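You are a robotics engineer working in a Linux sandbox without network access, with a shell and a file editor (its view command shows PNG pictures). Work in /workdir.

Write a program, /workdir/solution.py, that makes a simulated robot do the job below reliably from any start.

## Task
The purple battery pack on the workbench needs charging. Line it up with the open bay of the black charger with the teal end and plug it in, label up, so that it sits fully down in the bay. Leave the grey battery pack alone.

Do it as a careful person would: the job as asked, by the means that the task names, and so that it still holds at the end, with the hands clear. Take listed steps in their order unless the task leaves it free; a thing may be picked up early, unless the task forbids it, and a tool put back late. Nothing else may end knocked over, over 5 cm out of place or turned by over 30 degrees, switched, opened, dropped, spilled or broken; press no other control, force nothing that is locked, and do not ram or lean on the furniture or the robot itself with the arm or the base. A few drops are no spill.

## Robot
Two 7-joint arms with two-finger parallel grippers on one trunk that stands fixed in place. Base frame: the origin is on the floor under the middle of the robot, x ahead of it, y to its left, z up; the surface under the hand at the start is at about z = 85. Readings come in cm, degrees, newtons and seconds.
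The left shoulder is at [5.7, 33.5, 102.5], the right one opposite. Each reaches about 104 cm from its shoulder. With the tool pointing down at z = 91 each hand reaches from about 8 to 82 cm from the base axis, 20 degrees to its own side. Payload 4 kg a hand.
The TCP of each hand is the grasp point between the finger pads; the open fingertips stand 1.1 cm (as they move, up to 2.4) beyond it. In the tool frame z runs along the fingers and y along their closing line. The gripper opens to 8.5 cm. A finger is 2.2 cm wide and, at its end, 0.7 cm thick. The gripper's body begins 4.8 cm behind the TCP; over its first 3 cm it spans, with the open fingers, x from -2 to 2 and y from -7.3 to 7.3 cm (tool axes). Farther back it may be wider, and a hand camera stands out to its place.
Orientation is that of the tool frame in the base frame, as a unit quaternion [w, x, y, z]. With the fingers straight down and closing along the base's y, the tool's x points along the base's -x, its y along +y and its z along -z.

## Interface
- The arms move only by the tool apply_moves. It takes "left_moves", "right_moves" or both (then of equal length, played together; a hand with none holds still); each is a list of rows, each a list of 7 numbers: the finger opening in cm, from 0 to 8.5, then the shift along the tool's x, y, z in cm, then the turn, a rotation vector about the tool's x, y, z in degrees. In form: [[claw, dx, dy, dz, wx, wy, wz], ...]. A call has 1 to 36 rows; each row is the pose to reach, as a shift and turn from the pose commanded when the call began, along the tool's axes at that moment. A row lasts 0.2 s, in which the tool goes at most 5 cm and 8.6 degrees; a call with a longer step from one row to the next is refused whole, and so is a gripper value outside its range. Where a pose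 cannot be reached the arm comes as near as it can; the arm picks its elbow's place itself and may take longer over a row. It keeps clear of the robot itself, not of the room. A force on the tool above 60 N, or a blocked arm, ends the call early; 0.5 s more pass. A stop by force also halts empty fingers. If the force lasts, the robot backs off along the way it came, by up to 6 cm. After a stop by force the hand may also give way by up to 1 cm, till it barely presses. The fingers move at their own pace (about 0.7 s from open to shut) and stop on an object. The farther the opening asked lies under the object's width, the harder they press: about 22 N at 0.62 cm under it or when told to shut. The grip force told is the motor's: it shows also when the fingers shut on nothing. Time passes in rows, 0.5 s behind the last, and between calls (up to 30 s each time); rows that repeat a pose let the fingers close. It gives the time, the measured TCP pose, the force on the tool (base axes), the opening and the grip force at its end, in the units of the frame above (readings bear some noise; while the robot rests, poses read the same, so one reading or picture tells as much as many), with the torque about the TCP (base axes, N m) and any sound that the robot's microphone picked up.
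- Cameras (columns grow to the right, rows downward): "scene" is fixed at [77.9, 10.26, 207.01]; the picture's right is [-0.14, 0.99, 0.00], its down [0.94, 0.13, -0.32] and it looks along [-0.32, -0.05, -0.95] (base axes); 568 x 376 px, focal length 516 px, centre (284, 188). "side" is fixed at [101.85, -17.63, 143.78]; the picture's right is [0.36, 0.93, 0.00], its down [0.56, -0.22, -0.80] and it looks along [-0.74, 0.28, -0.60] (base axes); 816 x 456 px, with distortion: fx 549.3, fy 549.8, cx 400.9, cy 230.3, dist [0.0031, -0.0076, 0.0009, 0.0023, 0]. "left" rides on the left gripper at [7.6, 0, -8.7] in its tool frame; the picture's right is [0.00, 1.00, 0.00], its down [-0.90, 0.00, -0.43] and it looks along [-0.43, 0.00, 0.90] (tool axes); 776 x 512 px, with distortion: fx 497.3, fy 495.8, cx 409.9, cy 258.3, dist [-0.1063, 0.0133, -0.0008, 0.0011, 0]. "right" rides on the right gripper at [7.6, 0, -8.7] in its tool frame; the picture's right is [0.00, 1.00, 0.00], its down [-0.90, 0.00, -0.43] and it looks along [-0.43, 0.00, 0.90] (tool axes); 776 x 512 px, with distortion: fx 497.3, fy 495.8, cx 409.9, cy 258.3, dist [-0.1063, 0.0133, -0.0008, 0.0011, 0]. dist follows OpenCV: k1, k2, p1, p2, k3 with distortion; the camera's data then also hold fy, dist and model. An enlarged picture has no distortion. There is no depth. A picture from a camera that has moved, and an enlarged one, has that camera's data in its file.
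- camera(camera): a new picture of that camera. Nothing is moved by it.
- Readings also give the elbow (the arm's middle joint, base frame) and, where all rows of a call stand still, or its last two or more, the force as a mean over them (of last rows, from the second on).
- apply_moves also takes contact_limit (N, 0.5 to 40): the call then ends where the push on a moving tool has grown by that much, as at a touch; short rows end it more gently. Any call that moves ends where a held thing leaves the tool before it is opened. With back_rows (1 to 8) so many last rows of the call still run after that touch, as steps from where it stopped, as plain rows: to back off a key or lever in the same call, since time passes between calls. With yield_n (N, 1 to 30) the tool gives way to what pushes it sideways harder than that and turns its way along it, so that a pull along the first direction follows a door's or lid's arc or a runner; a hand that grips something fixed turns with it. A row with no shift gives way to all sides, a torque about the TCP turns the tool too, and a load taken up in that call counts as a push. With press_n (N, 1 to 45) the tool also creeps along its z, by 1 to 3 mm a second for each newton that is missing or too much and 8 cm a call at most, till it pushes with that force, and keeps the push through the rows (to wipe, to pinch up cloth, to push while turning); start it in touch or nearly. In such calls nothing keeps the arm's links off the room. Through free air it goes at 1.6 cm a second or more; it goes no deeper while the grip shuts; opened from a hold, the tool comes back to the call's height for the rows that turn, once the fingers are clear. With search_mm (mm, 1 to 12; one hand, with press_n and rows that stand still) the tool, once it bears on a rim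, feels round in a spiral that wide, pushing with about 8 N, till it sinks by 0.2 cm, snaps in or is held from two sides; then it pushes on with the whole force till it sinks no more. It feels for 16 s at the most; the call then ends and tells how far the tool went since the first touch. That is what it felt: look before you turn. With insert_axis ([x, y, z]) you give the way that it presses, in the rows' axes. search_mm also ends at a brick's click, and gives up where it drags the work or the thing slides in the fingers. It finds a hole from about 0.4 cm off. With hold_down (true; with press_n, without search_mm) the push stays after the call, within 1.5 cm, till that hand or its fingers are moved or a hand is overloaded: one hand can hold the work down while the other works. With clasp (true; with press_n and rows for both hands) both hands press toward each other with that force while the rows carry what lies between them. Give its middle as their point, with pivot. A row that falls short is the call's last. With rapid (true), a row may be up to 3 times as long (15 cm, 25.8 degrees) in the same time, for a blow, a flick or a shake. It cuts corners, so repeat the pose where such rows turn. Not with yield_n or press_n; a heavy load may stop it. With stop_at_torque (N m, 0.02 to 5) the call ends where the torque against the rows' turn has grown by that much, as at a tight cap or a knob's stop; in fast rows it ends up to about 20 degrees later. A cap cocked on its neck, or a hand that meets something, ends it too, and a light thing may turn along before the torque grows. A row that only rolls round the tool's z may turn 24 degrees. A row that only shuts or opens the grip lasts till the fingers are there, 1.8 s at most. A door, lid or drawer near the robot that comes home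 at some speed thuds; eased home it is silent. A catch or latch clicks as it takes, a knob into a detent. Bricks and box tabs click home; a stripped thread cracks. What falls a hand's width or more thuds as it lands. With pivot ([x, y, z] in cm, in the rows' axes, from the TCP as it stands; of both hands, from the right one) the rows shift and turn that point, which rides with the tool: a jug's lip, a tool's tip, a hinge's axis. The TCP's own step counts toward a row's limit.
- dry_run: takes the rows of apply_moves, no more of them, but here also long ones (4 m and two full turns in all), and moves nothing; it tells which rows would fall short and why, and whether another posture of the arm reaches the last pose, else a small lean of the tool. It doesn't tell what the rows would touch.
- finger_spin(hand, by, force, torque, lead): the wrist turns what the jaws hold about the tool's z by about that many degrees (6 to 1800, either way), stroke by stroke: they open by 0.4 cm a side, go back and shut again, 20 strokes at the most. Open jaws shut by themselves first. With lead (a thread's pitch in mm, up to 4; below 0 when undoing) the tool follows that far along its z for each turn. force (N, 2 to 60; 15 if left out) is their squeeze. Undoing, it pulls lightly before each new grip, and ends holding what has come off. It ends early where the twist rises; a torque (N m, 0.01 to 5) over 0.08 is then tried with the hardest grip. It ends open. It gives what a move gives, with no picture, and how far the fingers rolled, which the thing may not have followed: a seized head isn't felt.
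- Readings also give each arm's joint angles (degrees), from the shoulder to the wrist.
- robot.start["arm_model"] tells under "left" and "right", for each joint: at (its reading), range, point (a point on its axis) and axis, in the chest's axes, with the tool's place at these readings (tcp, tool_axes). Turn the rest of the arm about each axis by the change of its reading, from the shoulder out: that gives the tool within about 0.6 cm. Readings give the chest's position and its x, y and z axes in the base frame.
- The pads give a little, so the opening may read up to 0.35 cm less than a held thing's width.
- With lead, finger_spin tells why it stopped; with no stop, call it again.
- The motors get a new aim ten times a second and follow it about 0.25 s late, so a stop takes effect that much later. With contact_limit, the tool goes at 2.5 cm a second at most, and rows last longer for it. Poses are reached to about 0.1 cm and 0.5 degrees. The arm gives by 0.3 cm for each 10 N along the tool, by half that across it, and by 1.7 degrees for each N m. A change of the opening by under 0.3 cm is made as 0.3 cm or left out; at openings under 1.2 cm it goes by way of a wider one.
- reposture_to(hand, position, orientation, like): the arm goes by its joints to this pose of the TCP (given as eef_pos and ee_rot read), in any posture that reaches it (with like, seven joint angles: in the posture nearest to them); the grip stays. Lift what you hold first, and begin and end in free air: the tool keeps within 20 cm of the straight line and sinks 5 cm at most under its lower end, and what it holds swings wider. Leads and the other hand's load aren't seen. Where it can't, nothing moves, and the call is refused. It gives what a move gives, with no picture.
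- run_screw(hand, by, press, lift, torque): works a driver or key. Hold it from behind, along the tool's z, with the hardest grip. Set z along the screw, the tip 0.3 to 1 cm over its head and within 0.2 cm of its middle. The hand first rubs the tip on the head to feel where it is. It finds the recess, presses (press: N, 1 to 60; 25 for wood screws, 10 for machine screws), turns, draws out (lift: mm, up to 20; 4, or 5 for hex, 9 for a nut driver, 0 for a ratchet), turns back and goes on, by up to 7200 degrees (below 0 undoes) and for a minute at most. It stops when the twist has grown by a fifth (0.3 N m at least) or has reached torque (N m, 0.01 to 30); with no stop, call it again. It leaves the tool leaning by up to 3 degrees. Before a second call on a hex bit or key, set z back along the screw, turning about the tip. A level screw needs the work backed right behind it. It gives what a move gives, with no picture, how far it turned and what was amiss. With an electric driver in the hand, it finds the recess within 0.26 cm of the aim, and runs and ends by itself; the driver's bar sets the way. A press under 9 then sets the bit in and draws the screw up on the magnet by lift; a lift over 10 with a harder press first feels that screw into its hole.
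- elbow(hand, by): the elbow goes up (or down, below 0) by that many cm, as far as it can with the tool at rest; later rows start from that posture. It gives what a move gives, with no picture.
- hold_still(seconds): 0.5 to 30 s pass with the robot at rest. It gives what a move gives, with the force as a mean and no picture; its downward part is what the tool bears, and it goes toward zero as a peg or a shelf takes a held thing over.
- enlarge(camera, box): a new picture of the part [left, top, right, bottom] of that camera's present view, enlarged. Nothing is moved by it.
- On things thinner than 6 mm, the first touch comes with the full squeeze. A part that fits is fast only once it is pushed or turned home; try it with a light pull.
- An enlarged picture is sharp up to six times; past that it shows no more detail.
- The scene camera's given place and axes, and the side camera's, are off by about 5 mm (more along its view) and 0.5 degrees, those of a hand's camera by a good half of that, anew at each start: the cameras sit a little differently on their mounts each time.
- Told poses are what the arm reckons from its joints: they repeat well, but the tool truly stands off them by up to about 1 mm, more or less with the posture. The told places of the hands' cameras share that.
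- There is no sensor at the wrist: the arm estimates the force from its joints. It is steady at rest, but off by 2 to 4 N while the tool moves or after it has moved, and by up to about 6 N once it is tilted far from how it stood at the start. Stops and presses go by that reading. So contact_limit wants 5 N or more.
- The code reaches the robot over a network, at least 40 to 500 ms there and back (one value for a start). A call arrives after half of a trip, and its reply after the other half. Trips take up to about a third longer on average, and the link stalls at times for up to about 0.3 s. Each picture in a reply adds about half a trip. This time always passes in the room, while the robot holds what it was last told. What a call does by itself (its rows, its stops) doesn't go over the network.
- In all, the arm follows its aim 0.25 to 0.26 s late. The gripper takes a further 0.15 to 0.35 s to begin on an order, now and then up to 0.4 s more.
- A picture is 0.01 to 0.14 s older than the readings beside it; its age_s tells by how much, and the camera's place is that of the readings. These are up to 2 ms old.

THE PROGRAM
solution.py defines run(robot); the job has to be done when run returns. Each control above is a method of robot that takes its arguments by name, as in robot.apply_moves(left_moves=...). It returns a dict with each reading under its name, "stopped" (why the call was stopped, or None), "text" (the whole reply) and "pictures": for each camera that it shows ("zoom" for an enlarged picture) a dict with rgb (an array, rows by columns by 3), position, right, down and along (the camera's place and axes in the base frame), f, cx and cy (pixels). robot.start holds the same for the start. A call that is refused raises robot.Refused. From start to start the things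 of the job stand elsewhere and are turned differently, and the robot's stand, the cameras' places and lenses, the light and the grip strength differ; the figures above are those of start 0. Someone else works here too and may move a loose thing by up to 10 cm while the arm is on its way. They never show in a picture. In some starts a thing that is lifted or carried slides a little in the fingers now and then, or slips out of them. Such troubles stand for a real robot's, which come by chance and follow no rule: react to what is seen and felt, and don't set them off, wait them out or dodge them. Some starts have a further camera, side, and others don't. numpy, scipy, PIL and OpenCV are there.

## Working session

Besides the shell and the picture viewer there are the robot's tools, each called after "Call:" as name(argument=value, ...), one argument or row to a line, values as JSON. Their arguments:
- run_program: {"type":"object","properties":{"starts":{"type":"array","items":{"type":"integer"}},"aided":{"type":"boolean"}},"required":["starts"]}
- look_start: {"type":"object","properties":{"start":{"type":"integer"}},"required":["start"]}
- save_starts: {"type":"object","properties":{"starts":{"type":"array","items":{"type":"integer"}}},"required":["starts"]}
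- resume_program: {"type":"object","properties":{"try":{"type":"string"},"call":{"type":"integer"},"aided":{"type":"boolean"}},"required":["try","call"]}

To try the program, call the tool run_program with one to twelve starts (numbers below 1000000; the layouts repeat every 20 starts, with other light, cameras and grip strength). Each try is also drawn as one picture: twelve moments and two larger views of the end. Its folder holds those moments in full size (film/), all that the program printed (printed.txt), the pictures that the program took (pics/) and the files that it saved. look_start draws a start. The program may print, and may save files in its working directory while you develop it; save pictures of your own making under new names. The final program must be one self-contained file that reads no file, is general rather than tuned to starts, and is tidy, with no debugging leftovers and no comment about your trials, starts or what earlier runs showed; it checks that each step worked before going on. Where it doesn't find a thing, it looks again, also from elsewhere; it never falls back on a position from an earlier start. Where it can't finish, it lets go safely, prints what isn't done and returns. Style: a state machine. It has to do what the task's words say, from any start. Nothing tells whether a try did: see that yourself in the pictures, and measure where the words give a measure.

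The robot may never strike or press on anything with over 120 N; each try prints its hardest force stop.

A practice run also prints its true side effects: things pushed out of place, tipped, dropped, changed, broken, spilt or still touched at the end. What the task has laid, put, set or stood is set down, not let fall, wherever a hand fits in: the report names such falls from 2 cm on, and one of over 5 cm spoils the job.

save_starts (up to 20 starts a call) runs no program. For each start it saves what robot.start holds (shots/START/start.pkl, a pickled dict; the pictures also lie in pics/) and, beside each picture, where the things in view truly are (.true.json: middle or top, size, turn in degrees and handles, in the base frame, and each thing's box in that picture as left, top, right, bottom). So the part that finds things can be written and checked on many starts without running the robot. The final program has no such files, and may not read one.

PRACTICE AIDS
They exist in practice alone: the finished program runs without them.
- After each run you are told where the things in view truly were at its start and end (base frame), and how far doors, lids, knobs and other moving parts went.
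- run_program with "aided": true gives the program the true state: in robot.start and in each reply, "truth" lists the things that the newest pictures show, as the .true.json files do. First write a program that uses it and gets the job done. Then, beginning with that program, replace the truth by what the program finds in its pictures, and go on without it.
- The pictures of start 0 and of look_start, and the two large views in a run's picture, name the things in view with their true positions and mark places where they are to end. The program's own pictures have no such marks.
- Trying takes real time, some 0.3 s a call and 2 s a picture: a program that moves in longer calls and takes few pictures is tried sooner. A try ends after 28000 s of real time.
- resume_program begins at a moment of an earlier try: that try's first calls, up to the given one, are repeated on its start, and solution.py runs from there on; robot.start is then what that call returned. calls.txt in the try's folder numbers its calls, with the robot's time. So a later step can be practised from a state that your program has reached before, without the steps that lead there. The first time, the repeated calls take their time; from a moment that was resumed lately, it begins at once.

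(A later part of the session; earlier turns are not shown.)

View /tmp/m.png

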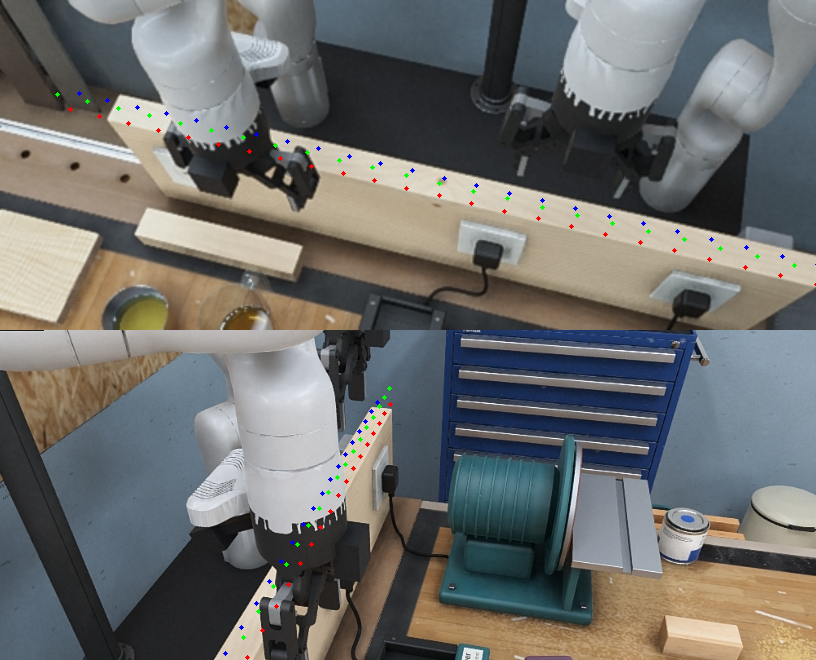

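```bash
cd /workdir && for s in 106 107; do echo == $s; grep -E -B3 -A7 "left the tool" runs/007_start$s/debug.txt | grep -E "held \[|left the|pack " | sed -E 's/\[[-0-9., ]+\] \[[-0-9., ]+\] stopped/stopped/' | cut -c1-150; done; echo; for s in 101 102; do echo == $s;  sed -n 6,30p runs/007_start$s/debug.txt | cut -c1-130; done
```

```text
== 106
    held [61.57  7.13 90.4 ] [  -0.4    0.  -178.6] in grip [-0.03  0.51 -0.  ] [-0.4 -0.1  0.2]
    41.1 left [61.96, 7.6, 95.89] -178.7 4.55 stopped in row 5 (left hand): the held thing left the tool; the commanded pose is now the measured one [
    pack [61.77  7.16 90.44] [  -0.3   -0.  -178.6]
== 107
    held [62.54 -0.84 90.4 ] [  -0.     0.3 -152.5] in grip [-0.04  0.13 -0.05] [ 0.2  0.2 -0. ]
    84.9 right [62.77, -0.51, 95.64] -152.5 1.56 stopped in row 5 (right hand): the held thing left the tool; the commanded pose is now the measured o
    pack [62.57 -0.78 90.38] [ 2.000e-01  1.000e-01 -1.523e+02]
    held [62.69 -0.9  90.4 ] [  -0.     0.3 -151.8] in grip [ 0.02  0.18 -0.05] [-0.1  0.3  0.3]
    156.9 right [62.99, -0.54, 96.5] -152.1 3.32 stopped in row 6 (right hand): the held thing left the tool; the commanded pose is now the measured o
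    pack [62.77 -0.9  90.37] [   0.2    0.3 -151.8]
    held [62.73 -0.96 90.4 ] [-1.000e-01  2.000e-01 -1.518e+02] in grip [-0.    0.12 -0.04] [ 0.3  0.4 -0.3]
    173.7 right [63.09, -0.58, 95.81] -151.5 1.56 stopped in row 5 (right hand): the held thing left the tool; the commanded pose is now the measured 
    pack [62.83 -0.89 90.34] [   0.2    0.  -151.4]

== 101
    pack [66.6  -1.65 90.92] [  0.    0.  -91.6] charger [54.91 -3.51 90.93] [ 0.  -0.  -0.1]
State: plan
    grip ('left', 180, 10) 2.5
State: sight_charger
    14.7 left [47.96, -3.61, 110.98] 179.9 8.51 [0.9, -0.2, 1.3] [47.7, 36.2, 16.7, 44.3, -9.7, 100.6, -35.7] None []
    16.7 left [54.0, -3.51, 102.33] 179.8 8.51 [-0.2, 0.0, 1.8] [43.1, 43.2, 15.8, 47.2, -10.9, 90.5, -31.4] None []
    charger [55.11 -3.08 90.47] [-0.   0.1  0.4]
State: approach
    21.9 left [48.33, -3.12, 102.53] 88.6 8.51 [-1.0, -0.3, 0.8] [32.0, 31.0, -6.7, 69.4, -5.0, 73.9, 55.1] None []
    24.3 left [62.95, -1.71, 97.25] 88.1 8.51 [-1.2, 0.1, 1.3] [25.1, 51.6, -6.0, 40.4, -4.3, 83.8, 63.5] None []
    27.2 left [66.6, -1.15, 94.33] 88.1 8.51 [0.5, -0.4, 0.0] [23.8, 58.7, -5.8, 30.8, -4.2, 86.5, 65.4] None []
    pack [71.9  -5.33 90.32] [ -0.3  -0.  -89.5]
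State: plan
    grip ('right', 0, 20) 4.0
    30.8 left [48.33, -3.31, 110.48] 88.2 8.51 [0.2, -1.4, 1.0] [33.1, 30.4, -5.6, 55.9, -5.2, 87.8, 53.8] None []
    32.5 left [48.31, -3.31, 116.46] 88.3 8.51 [-0.2, -0.1, -0.4] [33.7, 32.3, -5.7, 41.5, -5.1, 100.2, 52.3] None []
    36.7 left [36.01, 33.99, 120.66] 35.2 8.51 [-0.5, -1.4, 2.2] [-3.3, -0.9, -1.2, 77.9, 0.1, 102.9, 146.9] None []
State: sight_charger
    40.4 right [48.39, -3.17, 110.49] 0.2 8.51 [0.1, 0.4, 1.9] [12.0, 37.3, -53.6, 55.5, 29.7, 99.0, 126.1] None []
    42.5 right [55.98, -3.08, 101.91] 0.2 8.51 [-0.1, 0.4, 1.5] [11.8, 47.3, -50.1, 52.8, 34.1, 91.9, 130.7] None []
    charger [55.09 -2.7  90.55] [ 0.  -0.   0.1]
State: approach
    48.0 right [48.35, -2.77, 102.54] -89.5 8.51 [-0.1, 3.0, 1.6] [-1.6, 29.6, -42.7, 82.7, 3.8, 63.1, 54.0] None []
    50.8 right [67.17, -4.42, 96.79] -89.3 8.51 [-1.6, 0.4, 1.0] [4.8, 54.7, -35.9, 44.3, 10.6, 77.9, 64.0] None []
    54.2 right [71.87, -4.95, 93.83] -89.5 8.51 [1.0, 2.4, 0.7] [7.8, 63.8, -34.2, 28.3, 11.7, 84.4, 68.0] None []
== 102
    pack [65.63 -0.69 90.62] [0. 0. 8.] charger [55.03 -3.29 90.6 ] [0.  0.  0.4]
State: plan
    grip ('right', 180, 0) 0.0
State: sight_charger
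    13.0 right [48.14, -3.29, 110.64] -179.5 8.52 [0.5, -1.0, -0.8] [20.9, 31.2, -29.2, 56.8, 14.9, 95.0, -44.6] None []
    14.5 right [54.14, -3.18, 102.02] -179.4 8.52 [-1.8, 0.7, 2.0] [18.6, 40.1, -28.8, 57.7, 17.9, 86.2, -42.2] None []
    charger [55.38 -2.98 90.94] [0.  0.1 0.1]
State: approach
    16.4 right [61.87, -1.18, 96.96] -172.3 8.52 [-0.2, 0.6, -0.1] [21.6, 53.6, -26.9, 39.5, 21.5, 90.0, -30.7] None []
    19.0 right [65.14, -0.79, 93.9] -171.9 8.52 [1.5, 1.6, 3.3] [22.8, 60.4, -25.7, 30.0, 22.2, 92.0, -27.2] None []
    pack None
State: relocate
    22.2 right [60.15, -1.47, 100.53] -171.9 8.52 [1.9, 1.8, -0.6] [21.9, 50.1, -26.6, 40.0, 20.2, 92.8, -30.6] None []
    pack None
    24.0 right [56.68, -1.87, 108.58] -171.9 8.52 [1.0, 1.0, -0.6] [23.8, 44.8, -26.4, 35.2, 18.8, 102.4, -30.9] None []
    pack None
State: survey
    26.3 right [56.6, -1.98, 114.07] -171.9 8.52 [0.6, 2.5, -0.4] [31.2, 48.6, -1.0, 13.5, 0.8, 117.8, -23.4] None ['right hand ou
    31.7 right [35.99, -33.99, 120.52] -35.0 8.52 [1.4, 1.3, 0.2] [-13.0, -0.8, -10.3, 78.1, -0.3, 102.5, 147.6] None []
    pack [70.55 -3.19 90.6 ] [-0. -0. 12.] charger [55.03 -3.29 90.59] [0.  0.  0.4]
State: plan
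    grip ('right', 180, 10) 1.5
State: sight_charger
    38.0 right [48.19, -3.31, 110.42] -179.4 8.52 [1.7, 0.3, 0.5] [31.3, 29.4, -7.4, 56.9, 3.6, 94.4, -36.8] None []
    39.5 right [54.18, -3.32, 102.04] -179.8 8.52 [-1.1, -0.3, 2.4] [28.3, 37.2, -6.5, 58.7, 3.8, 84.2, -33.7] None []
```

```bash
cd /workdir && for s in 106 107; do echo == $s; python - <<E
import re
t=0
for l in open('runs/007_start$s/debug.txt'):
    m=re.match(r'\s+([\d.]+) (left|right)',l)
    if m: t=m.group(1)
    if l.startswith('State: grasp'): print()
    if 'in grip [' in l: print(t, l.split('in grip')[1].strip().replace('  ',' '),end=' | ')
    if 'left the tool' in l: print('OUT',t,end='')
E
done | cut -c1-420; grep -h "blocked" runs/007_start106/debug.txt | cut -c1-260
```

```text
== 106

38.4 [-0.03 0.51 -0. ] [-0.4 -0.1 0.2] | OUT 41.1
61.5 [ 0.03 0.5 -0.1 ] [-0.5 0.2 0.1] | 64.5 [-0.  0.51 -0.09] [-0.5 0.1 0. ] | 67.2 [ 0.01 0.48 -0.08] [-0.5 0.1 0. ] | 
138.4 [ 0.  0.47 -0.11] [-0.3 -0.1 0.4] | 141.4 [-0.  0.46 -0.14] [-0.3 -0.1 0.3] | 144.0 [-0.04 0.49 -0.04] [-0.2 -0.2 0.2] | 
215.5 [-0.04 0.5 -0.04] [-0.2 0.3 0.3] | 218.5 [-0.07 0.47 -0.06] [-0.1 0.2 0.3] | 221.1 [-0.04 0.49 0. ] [-0.3 0.1 0.2] | 229.1 [ 0.28 0.55 -1.53] [-0.1 5.  0.3] | 231.2 [ 0.25 0.48 -1.58] [-0.3 5.  0.2] | 235.2 [ 0.28 0.53 -1.58] [-0.2 5.  0.3] | == 107

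29.0 [-0.02 0.18 -0.05] [-0.2 0.2 0.3] | 31.0 [-0.05 0.19 -0.04] [-0.2 0.2 0.3] | 32.3 [-0.04 0.18 -0.07] [-0.2 0.2 0.3] | 
83.1 [-0.04 0.13 -0.05] [ 0.2 0.2 -0. ] | OUT 84.9
100.3 [ 0.01 0.19 -0.1 ] [-0.1 0.  0.1] | 102.2 [ 0.02 0.19 -0.06] [-0.1 0.  0.1] | 103.5 [ 0.06 0.17 -0.54] [-0.2 -0.1 0.1] | 
154.9 [ 0.02 0.18 -0.05] [-0.1 0.3 0.3] | OUT 156.9
171.9 [-0.  0.12 -0.04] [ 0.3 0.4 -0.3] | OUT 173.7
188.9 [0.03 0.18 0.02] [0.1 0.1 0.2] | 190.8 [ 0.02 0.18 -0.02] [0. 0.3 0.2] | 192.1 [ 0.03 0.2 -0.07] [0.1 0.3 0.3] | 
242.3 [ 0.01 0.15 -0.02] [-0.2 0.2 0.1] | 244.2 [-0.03 0.16 -0.04] [-0.1 0.2 0.1] | 245.5 [-0.02 0.15 -0.03] [-0.2 0.2 0.2] | 
295.7 [ 0.09 0.2 -0.07] [0.2 0.1 0.3] | 297.6 [ 0.04 0.17 -0.07] [0.3 0.1 0.3] | 298.9 [ 0.08 0.16 -0.08] [0.3 0.1 0.3] | 304.9 [ 0.25 0.24 -0.67] [-0.4 -0.3 0. ] | 306.3 [ 0.2  0.19 -0.65] [-0.4 -0.3 0.1] | 309.2 [ 0.22 0.19 -0.69] [-0.3 -0.3 0.2] | 
    82.8 left [53.47, -1.13, 97.64] -69.2 6.6 [0.6, 2.1, -4.3] [10.5, 69.5, -100.8, 60.4, 79.3, 108.9, 175.0] stopped in row 13 (left hand): the arm was blocked; the commanded pose is now the measured one ['the left upper arm leant on something, up to 101 N', 
    159.5 left [53.18, -1.59, 96.9] -69.2 6.6 [2.2, 0.6, -4.7] [11.1, 69.4, -98.6, 59.4, 77.3, 108.0, 175.3] stopped in row 13 (left hand): the arm was blocked (upper arm on something outside); the commanded pose is now the measured one ['the left upper arm le
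```

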